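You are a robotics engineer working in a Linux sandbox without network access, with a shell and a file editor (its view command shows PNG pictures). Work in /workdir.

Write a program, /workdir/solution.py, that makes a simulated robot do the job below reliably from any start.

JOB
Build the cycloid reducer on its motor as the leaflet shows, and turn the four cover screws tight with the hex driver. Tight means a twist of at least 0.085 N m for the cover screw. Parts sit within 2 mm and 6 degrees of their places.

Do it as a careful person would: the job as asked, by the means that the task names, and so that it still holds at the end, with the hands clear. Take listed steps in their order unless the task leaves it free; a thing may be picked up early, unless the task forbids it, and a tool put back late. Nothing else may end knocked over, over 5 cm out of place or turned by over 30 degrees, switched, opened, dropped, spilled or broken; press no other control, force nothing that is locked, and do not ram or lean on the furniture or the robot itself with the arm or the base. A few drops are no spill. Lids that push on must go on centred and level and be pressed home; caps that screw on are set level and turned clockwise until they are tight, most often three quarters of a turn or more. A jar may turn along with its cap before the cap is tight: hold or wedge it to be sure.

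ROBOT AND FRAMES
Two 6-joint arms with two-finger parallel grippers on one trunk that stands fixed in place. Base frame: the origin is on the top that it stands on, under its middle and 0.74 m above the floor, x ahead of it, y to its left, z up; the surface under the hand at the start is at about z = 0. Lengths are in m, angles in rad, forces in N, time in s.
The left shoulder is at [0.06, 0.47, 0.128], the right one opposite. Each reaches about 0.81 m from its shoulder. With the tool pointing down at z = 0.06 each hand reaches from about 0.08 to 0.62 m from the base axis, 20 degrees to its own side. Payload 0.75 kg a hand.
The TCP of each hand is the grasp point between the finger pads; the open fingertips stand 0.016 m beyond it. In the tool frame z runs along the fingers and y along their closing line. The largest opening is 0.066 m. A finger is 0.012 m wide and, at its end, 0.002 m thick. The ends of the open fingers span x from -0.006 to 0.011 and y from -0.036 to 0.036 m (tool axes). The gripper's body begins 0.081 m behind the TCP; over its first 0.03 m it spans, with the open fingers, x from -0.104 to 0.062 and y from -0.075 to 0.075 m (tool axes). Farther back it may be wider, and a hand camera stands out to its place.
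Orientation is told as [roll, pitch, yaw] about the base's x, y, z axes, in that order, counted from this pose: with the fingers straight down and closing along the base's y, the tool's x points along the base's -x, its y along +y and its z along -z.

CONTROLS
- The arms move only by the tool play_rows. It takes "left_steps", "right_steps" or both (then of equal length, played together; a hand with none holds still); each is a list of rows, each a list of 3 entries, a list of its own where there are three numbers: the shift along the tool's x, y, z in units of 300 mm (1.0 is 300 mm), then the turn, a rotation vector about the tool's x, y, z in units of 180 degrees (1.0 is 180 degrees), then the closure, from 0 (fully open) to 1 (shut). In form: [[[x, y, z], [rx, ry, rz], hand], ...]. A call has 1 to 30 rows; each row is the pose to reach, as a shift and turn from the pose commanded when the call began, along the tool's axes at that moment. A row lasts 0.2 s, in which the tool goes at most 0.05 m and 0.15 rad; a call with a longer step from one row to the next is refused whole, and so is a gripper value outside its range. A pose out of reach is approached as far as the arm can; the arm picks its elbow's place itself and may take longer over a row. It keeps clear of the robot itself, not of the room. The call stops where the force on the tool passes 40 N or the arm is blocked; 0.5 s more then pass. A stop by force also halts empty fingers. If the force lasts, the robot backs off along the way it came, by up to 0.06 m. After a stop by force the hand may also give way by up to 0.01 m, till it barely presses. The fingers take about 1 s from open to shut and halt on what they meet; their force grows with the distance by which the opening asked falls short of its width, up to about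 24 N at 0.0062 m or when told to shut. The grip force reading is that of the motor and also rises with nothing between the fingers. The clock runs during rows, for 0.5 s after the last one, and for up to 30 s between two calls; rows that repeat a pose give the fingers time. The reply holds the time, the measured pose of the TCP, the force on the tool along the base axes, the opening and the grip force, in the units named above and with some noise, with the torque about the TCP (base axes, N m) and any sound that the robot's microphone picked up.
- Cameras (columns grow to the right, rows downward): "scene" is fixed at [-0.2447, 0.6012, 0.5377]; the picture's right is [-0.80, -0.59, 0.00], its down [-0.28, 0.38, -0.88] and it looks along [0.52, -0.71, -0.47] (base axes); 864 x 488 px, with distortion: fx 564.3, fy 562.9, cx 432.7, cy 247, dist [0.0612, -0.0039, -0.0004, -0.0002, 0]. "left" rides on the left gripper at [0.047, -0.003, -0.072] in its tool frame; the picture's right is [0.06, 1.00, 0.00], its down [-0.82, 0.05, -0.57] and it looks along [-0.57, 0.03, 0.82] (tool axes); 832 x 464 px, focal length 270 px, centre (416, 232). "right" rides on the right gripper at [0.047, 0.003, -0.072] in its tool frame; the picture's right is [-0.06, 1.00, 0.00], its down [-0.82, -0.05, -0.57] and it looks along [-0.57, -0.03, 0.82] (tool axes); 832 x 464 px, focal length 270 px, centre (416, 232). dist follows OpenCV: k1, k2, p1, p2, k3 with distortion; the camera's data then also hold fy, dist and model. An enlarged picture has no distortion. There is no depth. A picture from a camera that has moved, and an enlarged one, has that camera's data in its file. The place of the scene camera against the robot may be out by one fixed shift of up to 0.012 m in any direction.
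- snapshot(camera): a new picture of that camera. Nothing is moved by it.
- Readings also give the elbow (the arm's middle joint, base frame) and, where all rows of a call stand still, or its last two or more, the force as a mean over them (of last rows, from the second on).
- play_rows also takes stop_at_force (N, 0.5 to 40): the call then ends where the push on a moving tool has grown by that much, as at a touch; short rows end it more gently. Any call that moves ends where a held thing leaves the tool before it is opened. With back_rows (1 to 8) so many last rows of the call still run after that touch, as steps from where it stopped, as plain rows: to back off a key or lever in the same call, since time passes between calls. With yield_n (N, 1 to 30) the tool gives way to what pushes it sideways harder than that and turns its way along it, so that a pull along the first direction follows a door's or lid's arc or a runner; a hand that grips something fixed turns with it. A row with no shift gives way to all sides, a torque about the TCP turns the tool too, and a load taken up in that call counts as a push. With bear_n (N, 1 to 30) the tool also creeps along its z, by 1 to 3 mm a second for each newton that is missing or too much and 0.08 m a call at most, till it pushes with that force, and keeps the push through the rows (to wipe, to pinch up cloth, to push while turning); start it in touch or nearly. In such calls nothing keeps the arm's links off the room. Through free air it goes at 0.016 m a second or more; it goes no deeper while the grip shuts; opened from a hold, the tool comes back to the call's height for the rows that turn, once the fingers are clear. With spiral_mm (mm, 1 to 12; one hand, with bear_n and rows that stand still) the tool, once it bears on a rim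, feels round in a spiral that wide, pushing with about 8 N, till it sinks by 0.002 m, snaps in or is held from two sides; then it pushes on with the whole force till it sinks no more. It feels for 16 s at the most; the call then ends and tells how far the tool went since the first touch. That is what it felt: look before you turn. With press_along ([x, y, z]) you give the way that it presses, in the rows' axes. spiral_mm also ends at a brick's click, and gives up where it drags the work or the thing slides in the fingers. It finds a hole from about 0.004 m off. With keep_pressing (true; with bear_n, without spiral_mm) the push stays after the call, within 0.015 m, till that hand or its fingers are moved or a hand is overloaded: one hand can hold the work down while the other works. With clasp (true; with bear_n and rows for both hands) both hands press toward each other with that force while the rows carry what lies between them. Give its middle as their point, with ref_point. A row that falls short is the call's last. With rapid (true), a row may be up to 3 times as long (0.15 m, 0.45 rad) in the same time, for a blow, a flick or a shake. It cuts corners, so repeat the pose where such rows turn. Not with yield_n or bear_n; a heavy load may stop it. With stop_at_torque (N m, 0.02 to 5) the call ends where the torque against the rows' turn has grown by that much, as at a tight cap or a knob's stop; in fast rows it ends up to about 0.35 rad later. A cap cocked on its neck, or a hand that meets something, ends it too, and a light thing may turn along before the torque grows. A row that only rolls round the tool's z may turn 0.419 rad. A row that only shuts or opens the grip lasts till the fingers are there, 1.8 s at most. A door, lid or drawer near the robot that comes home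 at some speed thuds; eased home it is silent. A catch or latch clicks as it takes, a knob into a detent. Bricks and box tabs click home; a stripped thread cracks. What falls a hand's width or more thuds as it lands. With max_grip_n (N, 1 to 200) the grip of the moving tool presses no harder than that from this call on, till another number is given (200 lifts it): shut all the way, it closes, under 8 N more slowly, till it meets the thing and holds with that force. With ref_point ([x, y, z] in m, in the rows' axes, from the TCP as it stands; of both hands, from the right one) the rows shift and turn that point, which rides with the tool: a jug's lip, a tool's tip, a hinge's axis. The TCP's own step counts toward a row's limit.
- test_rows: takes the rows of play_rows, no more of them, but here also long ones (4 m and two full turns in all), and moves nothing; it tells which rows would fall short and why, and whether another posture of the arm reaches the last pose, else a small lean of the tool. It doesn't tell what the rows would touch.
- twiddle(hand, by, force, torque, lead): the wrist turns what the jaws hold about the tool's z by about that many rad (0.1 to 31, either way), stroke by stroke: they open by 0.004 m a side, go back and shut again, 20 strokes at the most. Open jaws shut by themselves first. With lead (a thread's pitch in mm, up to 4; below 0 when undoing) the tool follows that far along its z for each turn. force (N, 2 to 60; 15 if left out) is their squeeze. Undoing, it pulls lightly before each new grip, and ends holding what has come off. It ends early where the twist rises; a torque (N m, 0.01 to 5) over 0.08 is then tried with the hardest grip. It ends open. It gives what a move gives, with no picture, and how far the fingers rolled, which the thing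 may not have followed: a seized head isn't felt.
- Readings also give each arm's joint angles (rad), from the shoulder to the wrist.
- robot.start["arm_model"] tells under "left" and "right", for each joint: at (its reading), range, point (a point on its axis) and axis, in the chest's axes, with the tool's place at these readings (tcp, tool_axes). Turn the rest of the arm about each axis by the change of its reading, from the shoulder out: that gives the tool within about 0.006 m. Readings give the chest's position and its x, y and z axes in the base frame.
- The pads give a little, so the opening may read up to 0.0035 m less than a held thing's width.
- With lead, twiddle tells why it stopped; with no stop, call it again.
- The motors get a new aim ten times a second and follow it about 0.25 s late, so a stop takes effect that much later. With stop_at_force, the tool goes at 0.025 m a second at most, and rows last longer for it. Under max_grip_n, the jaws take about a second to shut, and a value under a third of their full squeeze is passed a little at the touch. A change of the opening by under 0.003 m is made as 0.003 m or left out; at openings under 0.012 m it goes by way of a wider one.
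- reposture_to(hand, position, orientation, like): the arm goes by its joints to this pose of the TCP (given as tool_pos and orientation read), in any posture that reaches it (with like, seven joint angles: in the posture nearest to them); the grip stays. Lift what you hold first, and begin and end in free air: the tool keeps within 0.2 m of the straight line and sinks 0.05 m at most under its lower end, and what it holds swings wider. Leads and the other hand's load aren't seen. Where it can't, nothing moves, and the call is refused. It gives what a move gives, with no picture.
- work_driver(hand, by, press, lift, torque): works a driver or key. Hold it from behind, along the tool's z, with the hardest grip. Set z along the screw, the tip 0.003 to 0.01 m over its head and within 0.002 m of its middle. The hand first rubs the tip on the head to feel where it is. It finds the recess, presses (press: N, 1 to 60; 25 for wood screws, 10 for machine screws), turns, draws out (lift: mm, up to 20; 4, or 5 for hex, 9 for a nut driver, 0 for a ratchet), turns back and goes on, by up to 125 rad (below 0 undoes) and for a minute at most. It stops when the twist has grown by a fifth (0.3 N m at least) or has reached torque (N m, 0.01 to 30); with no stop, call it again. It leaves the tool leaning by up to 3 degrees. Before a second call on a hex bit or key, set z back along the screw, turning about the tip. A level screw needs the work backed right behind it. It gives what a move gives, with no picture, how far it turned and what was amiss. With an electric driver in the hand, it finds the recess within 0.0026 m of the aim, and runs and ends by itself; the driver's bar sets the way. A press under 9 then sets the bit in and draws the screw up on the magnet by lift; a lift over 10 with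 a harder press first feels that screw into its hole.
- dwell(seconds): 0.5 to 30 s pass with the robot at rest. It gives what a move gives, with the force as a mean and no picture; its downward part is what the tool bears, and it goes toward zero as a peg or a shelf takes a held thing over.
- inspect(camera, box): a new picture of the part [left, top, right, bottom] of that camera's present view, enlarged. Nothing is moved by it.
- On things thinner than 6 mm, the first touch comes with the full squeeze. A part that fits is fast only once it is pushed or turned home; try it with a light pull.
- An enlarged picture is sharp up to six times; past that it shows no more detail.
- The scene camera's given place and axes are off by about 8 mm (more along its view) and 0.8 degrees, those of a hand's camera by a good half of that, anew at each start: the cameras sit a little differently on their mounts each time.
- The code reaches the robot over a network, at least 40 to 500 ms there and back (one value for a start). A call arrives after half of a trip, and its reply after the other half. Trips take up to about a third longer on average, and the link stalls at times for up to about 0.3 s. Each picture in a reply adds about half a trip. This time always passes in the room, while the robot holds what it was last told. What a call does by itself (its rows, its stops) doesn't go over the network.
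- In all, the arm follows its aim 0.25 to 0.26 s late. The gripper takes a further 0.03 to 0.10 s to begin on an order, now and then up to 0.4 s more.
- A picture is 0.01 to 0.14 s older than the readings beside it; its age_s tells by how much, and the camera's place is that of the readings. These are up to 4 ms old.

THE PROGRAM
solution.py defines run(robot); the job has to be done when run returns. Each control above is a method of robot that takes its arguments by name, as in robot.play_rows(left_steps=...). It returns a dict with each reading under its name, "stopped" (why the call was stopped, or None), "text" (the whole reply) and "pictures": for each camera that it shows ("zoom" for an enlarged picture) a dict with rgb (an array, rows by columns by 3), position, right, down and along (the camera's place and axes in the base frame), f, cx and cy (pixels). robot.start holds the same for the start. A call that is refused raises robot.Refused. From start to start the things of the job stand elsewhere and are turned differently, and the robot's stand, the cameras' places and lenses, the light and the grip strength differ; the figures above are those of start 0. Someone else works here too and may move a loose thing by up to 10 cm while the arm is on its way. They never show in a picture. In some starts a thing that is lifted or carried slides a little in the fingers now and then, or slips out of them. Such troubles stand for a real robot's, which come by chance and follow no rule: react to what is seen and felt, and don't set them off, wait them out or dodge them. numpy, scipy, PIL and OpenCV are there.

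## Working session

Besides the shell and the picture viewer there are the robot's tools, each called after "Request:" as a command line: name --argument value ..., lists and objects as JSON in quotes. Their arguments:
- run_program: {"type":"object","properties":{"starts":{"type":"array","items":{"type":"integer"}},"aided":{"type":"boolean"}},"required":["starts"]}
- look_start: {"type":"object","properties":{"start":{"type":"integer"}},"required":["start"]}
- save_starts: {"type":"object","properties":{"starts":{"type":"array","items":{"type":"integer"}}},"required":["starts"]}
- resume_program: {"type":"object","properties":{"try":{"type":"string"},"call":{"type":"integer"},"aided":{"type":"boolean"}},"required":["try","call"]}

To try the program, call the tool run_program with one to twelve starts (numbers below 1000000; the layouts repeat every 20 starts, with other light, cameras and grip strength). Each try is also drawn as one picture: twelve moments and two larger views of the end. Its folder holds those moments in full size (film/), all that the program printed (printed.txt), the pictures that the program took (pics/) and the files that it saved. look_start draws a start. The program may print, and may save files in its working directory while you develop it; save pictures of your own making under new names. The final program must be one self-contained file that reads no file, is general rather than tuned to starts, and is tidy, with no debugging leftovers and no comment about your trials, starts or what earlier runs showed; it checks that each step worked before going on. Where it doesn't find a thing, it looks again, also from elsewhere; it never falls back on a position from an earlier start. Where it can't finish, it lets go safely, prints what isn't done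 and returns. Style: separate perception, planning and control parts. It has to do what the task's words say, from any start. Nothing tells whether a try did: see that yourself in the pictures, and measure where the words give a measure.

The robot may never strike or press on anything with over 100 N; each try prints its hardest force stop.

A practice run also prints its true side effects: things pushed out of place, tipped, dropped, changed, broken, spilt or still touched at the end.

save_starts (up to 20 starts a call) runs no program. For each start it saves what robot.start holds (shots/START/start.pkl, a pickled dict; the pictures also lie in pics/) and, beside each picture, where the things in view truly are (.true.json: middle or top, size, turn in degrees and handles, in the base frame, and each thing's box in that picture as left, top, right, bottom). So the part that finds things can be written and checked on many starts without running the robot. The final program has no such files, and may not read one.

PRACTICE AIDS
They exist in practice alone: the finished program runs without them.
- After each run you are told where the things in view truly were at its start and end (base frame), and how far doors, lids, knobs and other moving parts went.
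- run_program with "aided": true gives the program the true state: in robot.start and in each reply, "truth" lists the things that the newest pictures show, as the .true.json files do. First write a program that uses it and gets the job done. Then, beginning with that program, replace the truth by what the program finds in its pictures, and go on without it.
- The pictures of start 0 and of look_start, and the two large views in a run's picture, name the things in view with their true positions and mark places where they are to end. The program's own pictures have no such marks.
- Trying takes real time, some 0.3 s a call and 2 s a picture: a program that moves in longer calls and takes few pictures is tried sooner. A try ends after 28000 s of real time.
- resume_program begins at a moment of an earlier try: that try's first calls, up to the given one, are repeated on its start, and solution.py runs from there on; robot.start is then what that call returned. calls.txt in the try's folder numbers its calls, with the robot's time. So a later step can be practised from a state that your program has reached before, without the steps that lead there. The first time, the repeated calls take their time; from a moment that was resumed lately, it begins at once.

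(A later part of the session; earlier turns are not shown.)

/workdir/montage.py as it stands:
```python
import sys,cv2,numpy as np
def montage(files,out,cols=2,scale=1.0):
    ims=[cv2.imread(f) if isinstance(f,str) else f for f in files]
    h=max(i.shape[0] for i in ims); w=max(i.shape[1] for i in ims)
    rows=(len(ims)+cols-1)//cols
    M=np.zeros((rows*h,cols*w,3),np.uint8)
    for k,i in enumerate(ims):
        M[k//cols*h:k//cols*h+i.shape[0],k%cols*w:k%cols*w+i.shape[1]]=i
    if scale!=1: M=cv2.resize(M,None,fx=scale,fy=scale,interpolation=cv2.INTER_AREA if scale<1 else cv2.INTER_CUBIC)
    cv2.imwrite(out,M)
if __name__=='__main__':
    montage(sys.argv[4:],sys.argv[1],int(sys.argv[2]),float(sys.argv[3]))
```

```bash
cd /workdir && cat src/c3_fit.py src/b_vision.py
```

```text
# ======================================================================================
# Perception: the exact pose of one thing in a close view
# ======================================================================================


def spans(width, step):
    """Values about zero, at most step apart, that cover this width."""
    return np.linspace(-width / 2, width / 2, 1 + 2 * math.ceil(width / 2 / step))


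def fit_fingers(view, hand, opening):
    view.blocked[:] = 0
    guesses = [shifted(hand, depth * unit(hand[:3, 3] - view.camera[:3, 3])) for depth in spans(0.024, 0.004)]
    return locate(view, finger_shape(opening), guesses, 0.02, [0.006] * 3 + [0.009] * 3, 0.7 * MM, 4)


def fit_motor(view, shape, guess, reach, sweep):
    """The bare motor.  Only its pins tell its quarter turns apart, so each quarter of the sweep gets its own fit."""
    sight, fits = unit(guess[:3, 3] - view.camera[:3, 3]), []
    for turns in np.array_split(spans(sweep, 0.06), math.ceil(sweep / 1.6)):
        guesses = [shifted(guess, depth * sight) @ pose(rotation=rot_z(turn))
                   for turn in turns for depth in spans(0.8 * reach, 0.01)]
        fits.append(locate(view, shape, guesses, reach, [0.02] * 3 + [0.1] * 3, 1.5 * MM + reach / 80, 5))
    return max(fits, key=lambda fit: fit.share)


def fit_resting(view, kind, placement, reach, sweep=0.0):
    """A thing that rests near this pose, turned by up to half the sweep about the vertical."""
    middle = apply(placement, kind.middle)
    turns = sweep > 0 or (kind is not FLANGE and (kind.period > 0 or abs(placement[2, 2]) < 0.9))
    guesses = [turned(placement, middle, turn * UP) for turn in spans(sweep, 8 * DEG)]
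    spread = [0.005, 0.005, 0.002, 0.005, 0.005, 0.1 if turns else 0.001]
    return locate(view, kind.shape, guesses, reach, spread, kind.grain, frame=pose(middle))


def fit_fallen(view, kind, placement, reach):
    """A thing that rests near this place in any of the ways that it can."""
    place = np.array([*apply(placement, kind.middle)[:2], apply(placement, kind.points)[:, 2].min()])
    fits = []
    for tilt in kind.tilts:
        sweep = 2 * math.pi if 0.1 < tilt < 3.0 else kind.period
        fits.append(fit_resting(view, kind, kind.resting(place, heading(placement[:3, 0]), tilt), reach, sweep))
        if fits[-1].share > 0.75:
            break
    return max(fits, key=lambda fit: fit.share)


def pin_contrast(view, flange):
    """How much the hue changes across the outlines of the pins of a flange in this pose."""
    points, pixels, normals = visible_edges(view, FLANGE.shape, flange)
    inner, outer = view.sample(pixels + np.array([[[-1.5]], [[1.5]]]) * normals, 1.0)
    step = (outer - inner)[points[:, 2] < 0.016]
    return np.linalg.norm(step - 0.75 * step.mean(1, keepdims=True), axis=1).sum() / (len(step) + 5)


def fit_held(view, kind, hand, held, play=1.0):
    """A thing between the fingers: it can slide along them and turn about their closing line."""
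    pads = hand @ pose(HANDLE_PAD if kind is DRIVER else PAD)
    guesses = [shifted(turned(hand @ held, pads[:3, 3], turn * hand[:3, 1]), depth * hand[:3, 2])
               for turn in spans(0.3 * (play - 1), 0.08) for depth in spans(0.008 * (play - 1), 0.004)]
    spread = [0.002, 0.0007, 0.002, 0.025, 0.06, 0.025]
    if kind is DRIVER:
        guesses = [guess @ pose(rotation=rot_z(turn)) for guess in guesses for turn in spans(0.6 * (play - 1), 0.15)]
        spread = np.array([0.001, 0.0005, 0.001, 0.025, 0.04, 0.025]) * play
    if kind is FLANGE:
        fit = locate(view, kind.shape, guesses, 0.003 * play, spread, kind.grain, frame=pads)
        fit.pose = max((fit.pose @ pose(rotation=rot_z(turn)) for turn in spans(24 * DEG, 0.4 * DEG)),
                       key=lambda placement: pin_contrast(view, placement))
        return fit
    if kind is SCREW:
        view.blocked[:] = 0
        guesses = [turned(guess, pads[:3, 3], turn * hand[:3, 1]) for guess in guesses for turn in spans(0.1, 0.05)]
        return locate(view, held_screw_shape(), guesses, 0.003 * play, spread, 0.3 * MM, 6, pads)
    return locate(view, kind.shape, guesses, 0.003 * play, spread, kind.grain, frame=pads)


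def fit_assembly(view, shape, motor):
    return locate(view, shape, [motor], 0.003, [0.002, 0.002, 0.002, 0.01, 0.01, 0.01], keep=2)


def fit_seated(view, kind, seat, heights, play=0.0004):
    """A thing that is on its seat's axis, within play, but perhaps not down."""
    shape = head_shape() if kind is SCREW else kind.shape
    spread, frame = [play, play, 0.003, 0.02, 0.02, 0.08 if kind.period else 0.001], shifted(seat, kind.middle)
    return max((fit_edges([view], shape, shifted(seat, height * UP), spread, (1.4, 1.0, 0.7, 0.5, 0.35, 0.3), frame)
                for height in heights), key=lambda fit: fit.share)


def fit_hole(view, mouth):
    """The mouth of the hole in the driver's stand, which is at about this point."""
    return locate(view, Shape(0.3).ring(3.4, 0), [pose(mouth)], 0.005, [0.003, 0.003, 0.0002] + [0.002] * 3, 0.3 * MM,
                  level=True)


def cam_twist(view, seat):
    """By how much the cam is turned from this pose, going by where its red ends at the flat of its bore."""
    across, along = np.meshgrid(np.arange(-8.8, -5.6, 0.02) * MM, np.linspace(-2.8, 2.8, 15) * MM)
    colours = view.sample(view.project(apply(seat, np.dstack([across, along, np.full(along.shape, CAM.height)]))))
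    fall = gaussian_filter1d(colours[..., 0] - colours[..., 1], 4, order=1)
    return -math.atan(theilslopes(across[0, fall.argmin(1)], along[:, 0])[0])


def fit_socket(view, screw):
    """How the socket is turned in a screw that has this pose."""
    spread, frame = [0.0001] * 3 + [0.002, 0.002, 0.1], screw @ pose(SCREW.height * UP)
    return max((fit_edges([view], socket_shape(), screw @ pose(rotation=rot_z(turn)), spread, (0.3, 0.2, 0.15, 0.12), frame)
                for turn in np.arange(8) * 7.5 * DEG), key=lambda fit: fit.share)


# ======================================================================================
# Perception: pictures, edge models and their fit
# ======================================================================================


class View:
    """One picture, with the pose of its camera (x right, y down, z along the view)."""

    def __init__(self, picture):
        self.rgb = picture["rgb"]
        self.height, self.width = self.rgb.shape[:2]
        self.f = float(picture["f"])
        self.middle = np.array([picture["cx"], picture["cy"]], float)
        left, _, right = np.linalg.svd(np.column_stack([picture[k] for k in ("right", "down", "along")]))
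        self.camera = pose(picture["position"], left @ right)
        self.blocked = np.zeros((self.height, self.width), np.uint8)
        self._blurred = {}

    def pixels(self, in_camera):
        return self.middle + self.f * in_camera[..., :2] / np.maximum(in_camera[..., 2:], 1e-4)

    def project(self, points):
        return self.pixels(apply(inverse(self.camera), points))

    def ray(self, pixels):
        flat = (np.asarray(pixels, float) - self.middle) / self.f
        return np.concatenate([flat, np.ones_like(flat[..., :1])], -1) @ self.camera[:3, :3].T

    def on_level(self, pixels, height):
        """Where the rays through pixels meet the level plane at this height."""
        ray, eye = self.ray(pixels), self.camera[:3, 3]
        return eye + ray * (height - eye[2]) / np.minimum(ray[..., 2:], -1e-3)

    def shows(self, pixels, margin=3):
        x, y = np.atleast_2d(pixels).T
        inside = (x > margin) & (x < self.width - margin) & (y > margin) & (y < self.height - margin)
        inside[inside] = self.blocked[y[inside].astype(int), x[inside].astype(int)] == 0
        return inside

    def block(self, pixels, grow=0):
        """Leaves the convex hull of these pixels out of all fits."""
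        hull = cv2.convexHull(np.clip(pixels, -2e4, 2e4).astype(np.int32))
        cv2.fillConvexPoly(self.blocked, hull, 1)
        if grow >= 1:
            cv2.polylines(self.blocked, [hull], True, 1, int(2 * grow))

    def colours(self):
        return colour_masks(self)

    def blurred(self, sigma):
        key = round(2 * math.log2(sigma))
        if key not in self._blurred:
            tone = np.sqrt(self.rgb.astype(np.float32) + 12) * 22
            self._blurred[key] = cv2.GaussianBlur(tone, (0, 0), 2 ** (key / 2))
        return self._blurred[key]

    def sample(self, pixels, sigma=0.7):
        at = (pixels - 0.5).astype(np.float32)
        return cv2.remap(self.blurred(sigma), at[..., 0], at[..., 1], cv2.INTER_LINEAR, borderMode=cv2.BORDER_REPLICATE)


class Shape:
    """The edges of a thing in its own frame, and upright cylinders that may hide them.  Given in mm.

    Its edges are true within rough.  Of a black thing only the outline shows.
    """

    def __init__(self, spacing=1.0, rough=0.3, black=False):
        self.spacing, self.rough, self.black = spacing, rough, black
        self.points, self.tangents = np.zeros((0, 3)), np.zeros((0, 3))
        self.walls, self.solids = [], []

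    def path(self, corners):
        corners = np.asarray(corners, float)
        run = np.r_[0, np.cumsum(np.linalg.norm(np.diff(corners, axis=0), axis=1))]
        count = max(2, round(run[-1] / self.spacing))
        at = (np.arange(count) + 0.5) * run[-1] / count
        points, ahead, behind = (np.column_stack([np.interp(at + step, run, c) for c in corners.T])
                                 for step in (0, 0.2, -0.2))
        self.points = np.vstack([self.points, points * MM])
        self.tangents = np.vstack([self.tangents, (ahead - behind) / 0.4])
        return self

    def ring(self, radius, z, at=(0, 0), arc=(0, 2 * math.pi)):
        angles = np.linspace(*arc, 121)
        return self.path(np.column_stack([at[0] + radius * np.cos(angles), at[1] + radius * np.sin(angles),
                                          np.full(121, z)]))

    def solid(self, radius, low, high, at=(0, 0)):
        self.solids.append(np.array([*at, radius, low, high]) * MM)
        return self

    def cylinder(self, radius, low, high, at=(0, 0)):
        self.walls.append(np.array([*at, radius, low, high]) * MM)
        return self.solid(radius, low, high, at)

    def add(self, other, placement):
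        """Takes in another shape that stands upright at this pose."""
        self.points = np.vstack([self.points, apply(placement, other.points)])
        self.tangents = np.vstack([self.tangents, other.tangents @ placement[:3, :3].T])
        for mine, theirs in ((self.walls, other.walls), (self.solids, other.solids)):
            for x, y, radius, low, high in theirs:
                foot = apply(placement, [x, y, low])
                mine.append(np.array([foot[0], foot[1], radius, foot[2], foot[2] + high - low]))
        return self

    def hides(self, points, eye):
        """For each point, whether a solid lies between it and the eye (one for all, or one for each)."""
        if not self.solids or not len(points):
            return np.zeros(len(points), bool)
        x, y, radius, low, high = np.array(self.solids).T[:, :, None]
        slack = 0.1 * MM
        way = eye - points
        rise = np.where(np.abs(way[:, 2]) < 1e-9, 1e-9, way[:, 2])
        a, b = (low + slack - points[:, 2]) / rise, (high - slack - points[:, 2]) / rise
        enter, leave = np.maximum(np.minimum(a, b), 0), np.minimum(np.maximum(a, b), 1)
        dx, dy = points[:, 0] - x, points[:, 1] - y
        nearest = -(dx * way[:, 0] + dy * way[:, 1]) / (way[:, 0] ** 2 + way[:, 1] ** 2 + 1e-12)
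        nearest = np.minimum(np.maximum(nearest, enter), leave)
        gap = np.hypot(dx + nearest * way[:, 0], dy + nearest * way[:, 1])
        return ((leave > enter) & (gap < radius - slack)).any(0)

    def edges(self, eye):
        """Points and tangents of the edges and outlines that an eye at this place can see."""
        points, tangents = [self.points], [self.tangents]
        for x, y, radius, low, high in self.walls:
            way = eye[:2] - (x, y)
            if norm(way) > 1.5 * radius:
                heights = np.arange(low + 0.7 * MM, high - 0.4 * MM, self.spacing * MM)
                for side in (-1, 1):
                    rim = (x, y, 0) + radius * level(heading(way) + side * math.acos(radius / norm(way)))
                    points.append(rim + heights[:, None] * UP)
                    tangents.append(np.tile(UP, (len(heights), 1)))
        points, tangents = np.vstack(points), np.vstack(tangents)
        seen = ~self.hides(points, eye)
        if self.black:
            seen &= ~self.hides(points, 2 * points - eye)
        return points[seen], tangents[seen]


def visible_edges(view, shape, placement):
    """The shape's edge points that the view shows, with their pixels and normals."""
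    local = inverse(view.camera) @ placement
    points, tangents = shape.edges(inverse(local)[:3, 3])
    pixels = view.pixels(apply(local, points))
    seen = view.shows(pixels) & (apply(local, points)[:, 2] > 0.02)
    points, pixels = points[seen], pixels[seen]
    along = view.pixels(apply(local, points + 0.1 * MM * tangents[seen])) - pixels
    along /= np.linalg.norm(along, axis=1, keepdims=True) + 1e-12
    return points, pixels, along[:, ::-1] * (-1, 1)


def nearest_edges(view, pixels, normals, reach):
    """For each pixel, how far along its normal the likeliest edge lies (nan where there is none)."""
    step = max(0.7, reach / 5)
    offsets = np.arange(-7, 8) * step
    line = pixels[:, None] + offsets[:, None] * normals[:, None]
    along = (normals[:, ::-1] * (-1.5, 1.5))[:, None]
    profile = sum(view.sample(line + k * along, step) for k in (-1, 0, 1)) / 3
    slope = np.linalg.norm(profile[:, 2:] - profile[:, :-2], axis=2)
    before, here, after = slope[:, :-2], slope[:, 1:-1], slope[:, 2:]
    offsets = offsets[2:-2]
    peak = (here >= before) & (here > after) & (here > 5)
    merit = peak * np.sqrt(here) * np.exp(-(offsets / reach) ** 2)
    pick = np.arange(len(pixels)), merit.argmax(1)
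    fine = 0.5 * (before[pick] - after[pick]) / np.minimum(before[pick] - 2 * here[pick] + after[pick], -1e-6)
    return np.where(merit[pick] > 0, offsets[pick[1]] + step * fine, np.nan)


class Fit:
    """A fitted pose, the share of its edges that were found, and the information in it (own frame)."""

    def __init__(self, placement, share=0.0, count=0, information=None):
        self.pose, self.share, self.count = placement, share, count
        self.information = np.zeros((6, 6)) if information is None else information


def fit_edges(views, shape, start, spread, reaches=(2.0, 1.4, 1.0, 0.7, 0.5, 0.35, 0.3), frame=None):
    """Moves the shape from start till its edges lie on those in the views.

    spread tells how far it may shift along, and turn about, the axes of a frame (by default those of the base);
    reaches are the distances (mm) over which the edges are sought, round by round.
    """
    placement, local = start, inverse(pose(start[:3, 3]) if frame is None else frame) @ start
    turn = local[:3, :3]
    scaled = np.block([[turn, np.cross(local[:3, 3], turn.T).T], [0 * turn, turn]]) / np.array(spread)[:, None]
    stiffness = scaled.T @ scaled
    for reach in reaches:
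        rows, gaps, noises, count = [], [], [], 0
        for view in views:
            points, pixels, normals = visible_edges(view, shape, placement)
            if not len(points):
                continue
            local = inverse(view.camera) @ placement
            in_camera = apply(local, points)
            per_mm = view.f * MM / np.median(in_camera[:, 2])
            found = nearest_edges(view, pixels, normals, max(reach * per_mm, 1.6))
            slant = -(normals * in_camera[:, :2]).sum(1) / in_camera[:, 2]
            pull = (np.column_stack([normals, slant]) * view.f / in_camera[:, 2:]) @ local[:3, :3]
            keep = ~np.isnan(found)
            rows.append(np.hstack([pull, np.cross(points, pull)])[keep])
            gaps.append(found[keep])
            noises.append(np.full(keep.sum(), max(reach * per_mm / 3.5, 0.45)))
            count += len(points)
        if sum(map(len, gaps)) < 10:
            return Fit(placement)
        noise = np.concatenate(noises)
        rows, gaps = np.vstack(rows) / noise[:, None], np.concatenate(gaps) / noise
        strayed, step = pose_twist(inverse(start) @ placement), np.zeros(6)
        for width in (3.0, 2.0, 1.5, 1.0, 1.0, 1.0):
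            weight = 0.15 / (1 + ((gaps - rows @ step) / width) ** 2)
            information = rows.T @ (rows * weight[:, None])
            step = np.linalg.solve(information + stiffness, rows.T @ (weight * gaps) - stiffness @ strayed)
        placement = placement @ twist_pose(step)
    return Fit(placement, float((np.abs(gaps - rows @ step) < 1.6).sum() / count), count, information)


def search_edges(view, shape, guesses, reach, grain, keep, level):
    """The best few poses among the guesses, each slid across the view by up to reach."""
    eye = view.camera[:3, 3]
    depth = apply(inverse(view.camera), guesses[0][:3, 3])[2]
    shrink = max(1.0, grain * view.f / depth)
    size = round(view.width / shrink), round(view.height / shrink)
    small = cv2.resize(view.blurred(0.7), size, interpolation=cv2.INTER_AREA)
    gx, gy = (cv2.Sobel(small, cv2.CV_32F, *order) / 4 for order in ((1, 0), (0, 1)))
    free = cv2.resize(view.blocked, size, interpolation=cv2.INTER_NEAREST) == 0
    slope = np.sqrt((gx * gx + gy * gy).sum(2))
    strength = slope / (slope + 12) * free
    doubled = np.arctan2(2 * (gx * gy).sum(2), (gx * gx - gy * gy).sum(2))
    span = max(1, round(reach * view.f / depth / shrink))
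    maps = [np.pad(cv2.GaussianBlur(strength * np.cos(doubled - k * math.pi / 4), (0, 0), 0.7), span)
            for k in range(8)]
    results = []
    for guess in guesses:
        _, pixels, normals = visible_edges(view, shape, guess)
        stride = max(1, len(pixels) // 400)
        cells = (pixels[::stride] * size / (view.width, view.height)).astype(int)
        kinds = np.round(np.arctan2(normals[::stride, 1], normals[::stride, 0]) / (math.pi / 8)).astype(int) % 8
        score = np.zeros((2 * span + 1, 2 * span + 1), np.float32)
        for (x, y), kind in zip(cells, kinds):
            score += maps[kind][y:y + 2 * span + 1, x:x + 2 * span + 1]
        for _ in range(2):
            y, x = np.unravel_index(score.argmax(), score.shape)
            old = view.project(guess[:3, 3])
            new = old + (np.array([x, y]) - span) * shrink
            place = view.on_level(new, guess[2, 3]) if level else eye + unit(view.ray(new)) * norm(guess[:3, 3] - eye)
            results.append((score[y, x] / (len(cells) + 20), pose(place, guess[:3, :3])))
            score[max(0, y - 2):y + 3, max(0, x - 2):x + 3] = -np.inf
    return [placement for _, placement in sorted(results, key=lambda item: -item[0])[:keep]]


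def locate(view, shape, guesses, reach, spread, grain=1.0 * MM, keep=3, frame=None, level=False):
    """Searches round the guesses, at their height if level is set, and returns the best fit."""
    starts = search_edges(view, shape, guesses, reach, grain, keep, level)
    reaches = np.geomspace(2.5 * grain / MM, shape.rough, 8)
    return max((fit_edges([view], shape, start, spread, reaches, frame) for start in starts), key=lambda fit: fit.share)
```

```bash
cd /workdir && python3 montage.py v/m.png 2 0.95 runs/063_start120/fits/128_resting_driver.jpg runs/063_start123/fits/236_held_driver.jpg runs/063_start123/fits/238_held_driver.jpg runs/063_start123/fits/239_held_driver.jpg; sed -n 545,577p runs/063_start123/log.txt | cut -c1-220; cat src/c1_parts.py
```

```text
[1371 2363s]  peck yaw 176 ([-2]) aim [-0.4  2. ] poised [-0.5 -0.9] tip [-0.5  2.1 -4.2] in left 3.4 T [0.102] held [ 0.9 -1.1 -3.3 -1.  -0.8  0.1] Q0.17 hy -156
[1372 2368s]  turn -> 52 tip [-0.1  0.3 -3.8]  Q0.13/0.0
[1374 2373s]  229_held_driver 0.74/664 [ 0.  -0.1  0.2  0.3  0.   0.1]  0.1s
[1378 2380s]  peck yaw 176 ([-2]) aim [-0.4  2. ] poised [-0.7  0.3] tip [-0.4  1.2 -4.1] in left 3.1 T [0.101] held [ 0.9 -1.4 -3.1 -1.4 -0.8  0.2] Q0.17 hy -156
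[1379 2385s]  turn -> 52 tip [-0.4  0.4 -3.8]  Q0.09/0.0
[1381 2391s]  230_held_driver 0.76/663 [-0.1  0.2  0.3  0.4  0.3 -0. ]  0.1s
[1385 2398s]  peck yaw 176 ([-1]) aim [-0.4  2. ] poised [0.1 0.6] tip [-0.6  2.5 -4.2] in left 2.7 T [0.101] held [ 1.3 -2.1 -2.8 -1.8 -1.1  0.2] Q0.18 hy -155
[1386 2402s]  turn -> 52 tip [ 1.2  0.4 -3.7]  Q0.13/0.0
[1388 2408s]  231_held_driver 0.77/664 [ 0.2 -0.3  0.6 -0.4 -0.4  0.2]  0.1s
[1392 2415s]  peck yaw 176 ([-4]) aim [-0.4  2. ] poised [-1.8  0.2] tip [-0.5  2.  -3.5] in left 2.4 T [0.101] held [ 0.7 -1.3 -2.3 -1.4 -0.7  0.3] Q0.17 hy -156
[1393 2421s]  turn -> 52 tip [-0.9  0.2 -3.1]  Q0.07/0.0
[1395 2426s]  232_held_driver 0.75/664 [-0.2  0.4 -0.1  0.6  0.4 -0.1]  0.1s
[1399 2434s]  peck yaw 176 ([-4]) aim [-0.4  2. ] poised [1.  0.4] tip [-0.5  2.4 -4. ] in left 2.1 T [0.1] held [ 1.3 -2.3 -2.4 -2.  -1.1  0.2] Q0.15 hy -156
[1400 2439s]  turn -> 52 tip [ 0.7  0.5 -3.6]  Q0.12/0.0
[1402 2444s]  233_held_driver 0.77/663 [ 0.1 -0.1  0.5 -0.3 -0.3  0. ]  0.1s
[1406 2451s]  peck yaw 176 ([-1]) aim [-0.4  2. ] poised [0.2 0.9] tip [-0.6  2.2 -3.7] in left 1.7 T [0.1] held [ 0.9 -1.9 -1.9 -1.7 -0.8  0.2] Q0.18 hy -155
[1407 2458s]  turn -> 52 tip [ 1.  -0.1 -3.3]  Q0.11/0.0
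[1409 2463s]  234_held_driver 0.74/661 [-0.2  0.2 -2.5  0.7  1.  -0.2]  0.1s
[1413 2470s]  peck yaw 176 ([-4]) aim [-0.4  2. ] poised [0.8 0.2] tip [-0.4  1.9 -3.3] in left 1.4 T [0.1] held [ 2.1 -3.  -4.3 -2.4 -1.7 -0. ] Q0.14 hy -155
[1421 2484s]  turn -> 52 tip [ 1.7 -0.2 -3.3]  Q0.12/0.0 Q0.08/0.0 Q0.03/0.0 Q-0.03/0.0 Q0.03/0.0 Q0.10/0.0 Q0.13/0.0 Q0.11/0.0
[1423 2490s]  235_held_driver 0.78/662 [ 0.2 -0.3  0.3 -0.9 -0.5 -0. ]  0.1s
[1427 2497s]  peck yaw 176 ([-2]) aim [-0.4  2. ] poised [-0.1  0.1] tip [-0.6  2.9 -3.7] in left 1.1 T [0.099] held [ 1.5 -1.6 -4.1 -1.5 -1.2 -0. ] Q0.13 hy -155
[1435 2511s]  turn -> 52 tip [ 1.3  0.5 -3.5]  Q0.11/0.0 Q0.09/0.0 Q0.04/0.0 Q-0.05/0.0 Q0.06/0.0 Q0.06/0.0 Q0.12/0.0 Q0.14/0.0
[1437 2517s]  236_held_driver 0.73/661 [ 0.1 -0.1  0.3 -0.5 -0.6  0.2]  0.1s
[1441 2524s]  peck yaw 176 ([-3]) aim [-0.4  2. ] poised [-0.  -0.3] tip [-0.5  2.  -3.3] in left 0.7 T [0.099] held [ 0.8 -1.  -3.8 -1.  -0.7  0.2] Q0.13 hy -156
[1446 2533s]   TEXT play_rows stopped in row 3 (right hand): the torque grew by the amount asked; the commanded pose is now the measured one
[1446 2533s]  turn -> 52 tip [ 0.6  0.3 -3. ] STOP Q0.10/0.0 Q0.09/0.0 Q0.22/0.0 Q0.28/0.0 Q-0.02/0.0!
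[1448 2537s]   TEXT play_rows stopped in row 6 (right hand): the torque grew by the amount asked; the commanded pose is now the measured one
[1448 2537s]  still_resists -> True Q-0.05/0.0!
[1451 2540s]  237_held_driver 0.46/671 [ 0.9  1.9 -1.1  0.2  0.6 -1.3]  0.1s
[1451 2540s]  238_held_driver 0.74/630 [ 2.7  3.8 -1.5  7.7 -5.7 -1.8]  0.5s
[1453 2545s]   239_held_driver 0.25/631 [ 0.3  0.9  0.1  0.8  0.1 -0.9]  0.1s
[1453 2545s]   240_held_driver 0.28/611 [-2.3  5.4 -4.6  5.5  1.9  1.5]  0.5s
# ======================================================================================
# Perception: the parts of the kit.  The motor's frame lies on its plate, x toward the first pin.
# ======================================================================================

PLATE_HEIGHT = 0.060
PINS = [44 * level(k * 2 * math.pi / 7)[:2] for k in range(7)]
POSTS = [np.array([52.0 * a, 52.0 * b]) for a, b in ((1, 1), (-1, 1), (-1, -1), (1, -1))]


def motor_shape():
    shape = Shape(1.3).cylinder(3, 16, 26).ring(3, 26).ring(2, 27).solid(4, 0, 16)
    for turn in range(4):
        shape.path(np.array([[62.75, -44, 0], [62.75, 44, 0]]) @ rot_z(turn * math.pi / 2))
    for at in PINS:
        shape.ring(3, 0, at).cylinder(3, 0, 20, at).ring(3, 20, at).ring(2, 21, at).solid(2, 19, 21, at)
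    for at in POSTS:
        shape.cylinder(9, 0, 25.6, at).solid(6.25, 25, 28, at)
        shape.ring(9, 25.6, at).ring(6.25, 28, at).ring(4.1, 29, at).ring(3.1, 28, at)
    return shape


def roller_shape():
    return Shape(0.6).cylinder(7, 0.8, 15.2).ring(7, 0.8).ring(7, 15.2).ring(6.2, 16).ring(4, 16).ring(3.2, 15.2)


def cam_shape():
    """x points from the cam's middle away from its bore."""
    shape = Shape(0.6).cylinder(12, 0.3, 16.7).ring(12, 0.3).ring(11.9, 17)
    return shape.ring(5.55, 17, (-3, 0), (-2.37, 2.37)).path([[-7, -3.7, 17], [-7, 3.7, 17]])


def disc_shape():
    """x points at a lobe."""
    turn = np.linspace(0, 2 * math.pi, 241)
    middle, outward = (44 * np.exp(1j * turn) + k * 3 * np.exp(7j * turn) for k in (1, 7))
    rim = middle - 7.5 * outward / np.abs(outward)
    shape = Shape(1.2).cylinder(16, 7.6, 15.9).ring(16, 15.9).ring(12.2, 15.9).solid(33.4, 0, 7.6)
    for height in (0, 7.6):
        shape.path(np.column_stack([rim.real, rim.imag, np.full(len(rim), height)]))
    for way in (level(k * math.pi / 3)[:2] for k in range(6)):
        shape.ring(6.55, 7.6, 24.5 * way).solid(10.4, 0, 7.6, 29 * way)
    return shape


def flange_shape():
    """x points at a pin."""
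    shape = Shape(1.0).solid(29.7, 16.5, 21.3).ring(29.7, 16.5).ring(29.7, 21.3)
    shape.cylinder(12.45, 21.3, 49).ring(12.45, 49).ring(11.45, 50).ring(4.3, 50)
    for k in range(6):
        at = 24.5 * level(k * math.pi / 3)[:2]
        shape.cylinder(3, 0.5, 16.5, at).ring(3, 0.6, at)
    return shape


def bearing_shape():
    return Shape(1.0).cylinder(21, 0.5, 11.4).ring(21, 11.4).ring(18.6, 12).ring(14.75, 12).ring(12.7, 11.6)


def cover_shape():
    """The arms lie on the diagonals, as the posts do."""
    shape = Shape(1.5).cylinder(25, 6.7, 19.8).ring(25, 19.9).ring(22.15, 20)
    for at in POSTS:
        way = heading(at)
        shape.ring(3.4, 6.7, at).ring(10.3, 6.7, at, (way - 1.5, way + 1.5))
        for share in np.linspace(0.4, 1, 6):
            shape.solid(10.2, 0, 6.7, share * at)
        for side in (-1, 1):
            shape.path(np.array([[30, side * 12.25, 6.7], [73, side * 10.3, 6.7]]) @ rot_z(-way))
    return shape


def screw_shape():
    """z runs from the tip to the head."""
    shape = Shape(0.4, 0.8, True).cylinder(2.72, 1, 16).solid(2.35, 0, 1).ring(2.35, 0)
    return shape.cylinder(4.85, 16, 21.5).solid(4.6, 21, 21.6).ring(4.85, 16).ring(4.6, 21.6)


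def head_shape():
    """What shows of a screw in its hole."""
    return Shape(0.4).cylinder(4.9, 16.2, 21.4).ring(4.9, 21.4).ring(3.28, 22).ring(4.9, 16.2)


def socket_shape():
    """The floor and the scalloped mouth of a screw's socket; x points at a corner."""
    floor = [2.98 * level(k * math.pi / 3) + 18.8 * UP for k in range(7)]
    mouth = [(2.98, 2.58)[k % 2] * level(k * math.pi / 6) + (21.45, 21.1)[k % 2] * UP for k in range(13)]
    return Shape(0.2).path(floor).path(mouth)


def held_screw_shape():
    """What shows of a screw from as near as the fingers hold it."""
    return head_shape().cylinder(2.75, 0.5, 16).ring(2.75, 0.5)


def driver_shape():
    """z runs from the tip to the handle, x through a corner of the handle and of the bit."""
    shape = Shape(1.0).solid(13.1, 67.5, 122).solid(8.1, 61, 125.6).solid(5.6, 52.4, 61).solid(2.3, 1, 52.4)
    corners = np.array([level(k * math.pi / 3) for k in range(7)])
    outline = [(6.9, 52.4), (9.0, 61.1), (15.3, 67.7), (15.3, 122.6), (11.0, 126)]
    for radius, height in outline[:1] + outline[2:]:
        shape.path(radius * corners + height * UP)
    for corner in corners[:6]:
        shape.path([radius * corner + height * UP for radius, height in outline[:-1]])
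        shape.path([2.8 * corner + height * UP for height in (0.8, 51)])
    return shape.add(Shape(0.2).path(2.8 * corners), pose())


def slab(low, high, radius, half=(0, 0), at=(0, 0), turn=0.0):
    """An upright block with rounded corners, from mm: its middle as a pose, its half sizes and its rounding."""
    return pose(np.array([*at, (low + high) / 2]) * MM, rot_z(turn)), np.array([*half, (high - low) / 2]) * MM, radius * MM


def slab_points(slabs):
    """Points on the lower and upper rims of these slabs."""
    rim = np.array([level(k * math.pi / 6) for k in range(12)]).round(9)
    return np.vstack([apply(middle, rim * radius + np.sign(rim) * half * (share, share, 0) + end * half * UP)
                      for middle, half, radius in slabs for end in (-1, 1)
                      for share in ((1, 0.75, 0.5) if half[0] else (1,))])


class Kind:
    """What is known of one kind of part; lengths are given in mm and angles in degrees.

    period is the turn after which it looks the same (0 for a round thing).  The fingers take it where it is
    width across: a standing one with their tips at floor, a lying one at hold.  tilts are those at which it rests.
    """

    def __init__(self, name, count, shape, slabs, period, width, floor, hold=0, tilts=(0,)):
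        self.name, self.count, self.shape, self.slabs, self.period = name, count, shape, slabs, period * DEG
        self.width, self.floor, self.hold, self.tilts = width * MM, floor * MM, hold * MM, np.array(tilts) * DEG
        self.points = slab_points(slabs)
        self.height = self.points[:, 2].max()
        self.middle = self.height / 2 * UP
        self.size = np.linalg.norm(self.points - self.middle, axis=1).max()
        self.grain = 0.6 * MM if self.size < 0.025 else 1.2 * MM

    def resting(self, place, yaw, tilt):
        """Its pose with its middle over a place on a level surface."""
        rotation = rot_z(yaw) @ rot_y(tilt)
        lowest = (self.points @ rotation.T)[:, 2].min()
        return pose(place - (rotation @ self.middle) * (1, 1, 0) - lowest * UP, rotation)

    def turns(self):
        """The turns about its axis that make no difference."""
        return [pose(rotation=rot_z(turn)) for turn in np.arange(0, 6.2, self.period or 15 * DEG)]


ROLLER = Kind("roller", 7, roller_shape(), [slab(0, 16, 7)], 0, 14, 4.5, 11, (0, 90))
CAM = Kind("cam", 1, cam_shape(), [slab(0, 17, 12)], 360, 24, 6, 12)
DISC = Kind("disc", 1, disc_shape(), [slab(0, 7.6, 39.5), slab(0, 16.6, 16)], 60, 32, 9.6)
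FLANGE = Kind("flange", 1, flange_shape(), [slab(0, 21.3, 30), slab(0, 50, 12.5)], 60, 25, 31, 40)
BEARING = Kind("bearing", 1, bearing_shape(), [slab(0, 12, 21)], 0, 42, 3)
COVER = Kind("cover", 1, cover_shape(), [slab(0, 6.8, 11.5, (72.5, 0), turn=k * math.pi / 4) for k in (1, 3)]
             + [slab(0, 6.8, 27.5), slab(0, 20, 25)], 90, 50, 9.5)
SCREW = Kind("screw", 4, screw_shape(), [slab(0.5, 16, 3), slab(16, 22, 5)], 0, 10, 16.8, 18.4, (81.5, 180))
DRIVER = Kind("driver", 1, driver_shape(), [slab(0, 55, 3), slab(52, 66, 9), slab(66, 126, 15.4)], 60, 26.7, 76, 86)
PARTS = [ROLLER, CAM, DISC, FLANGE, BEARING, COVER, SCREW]
```

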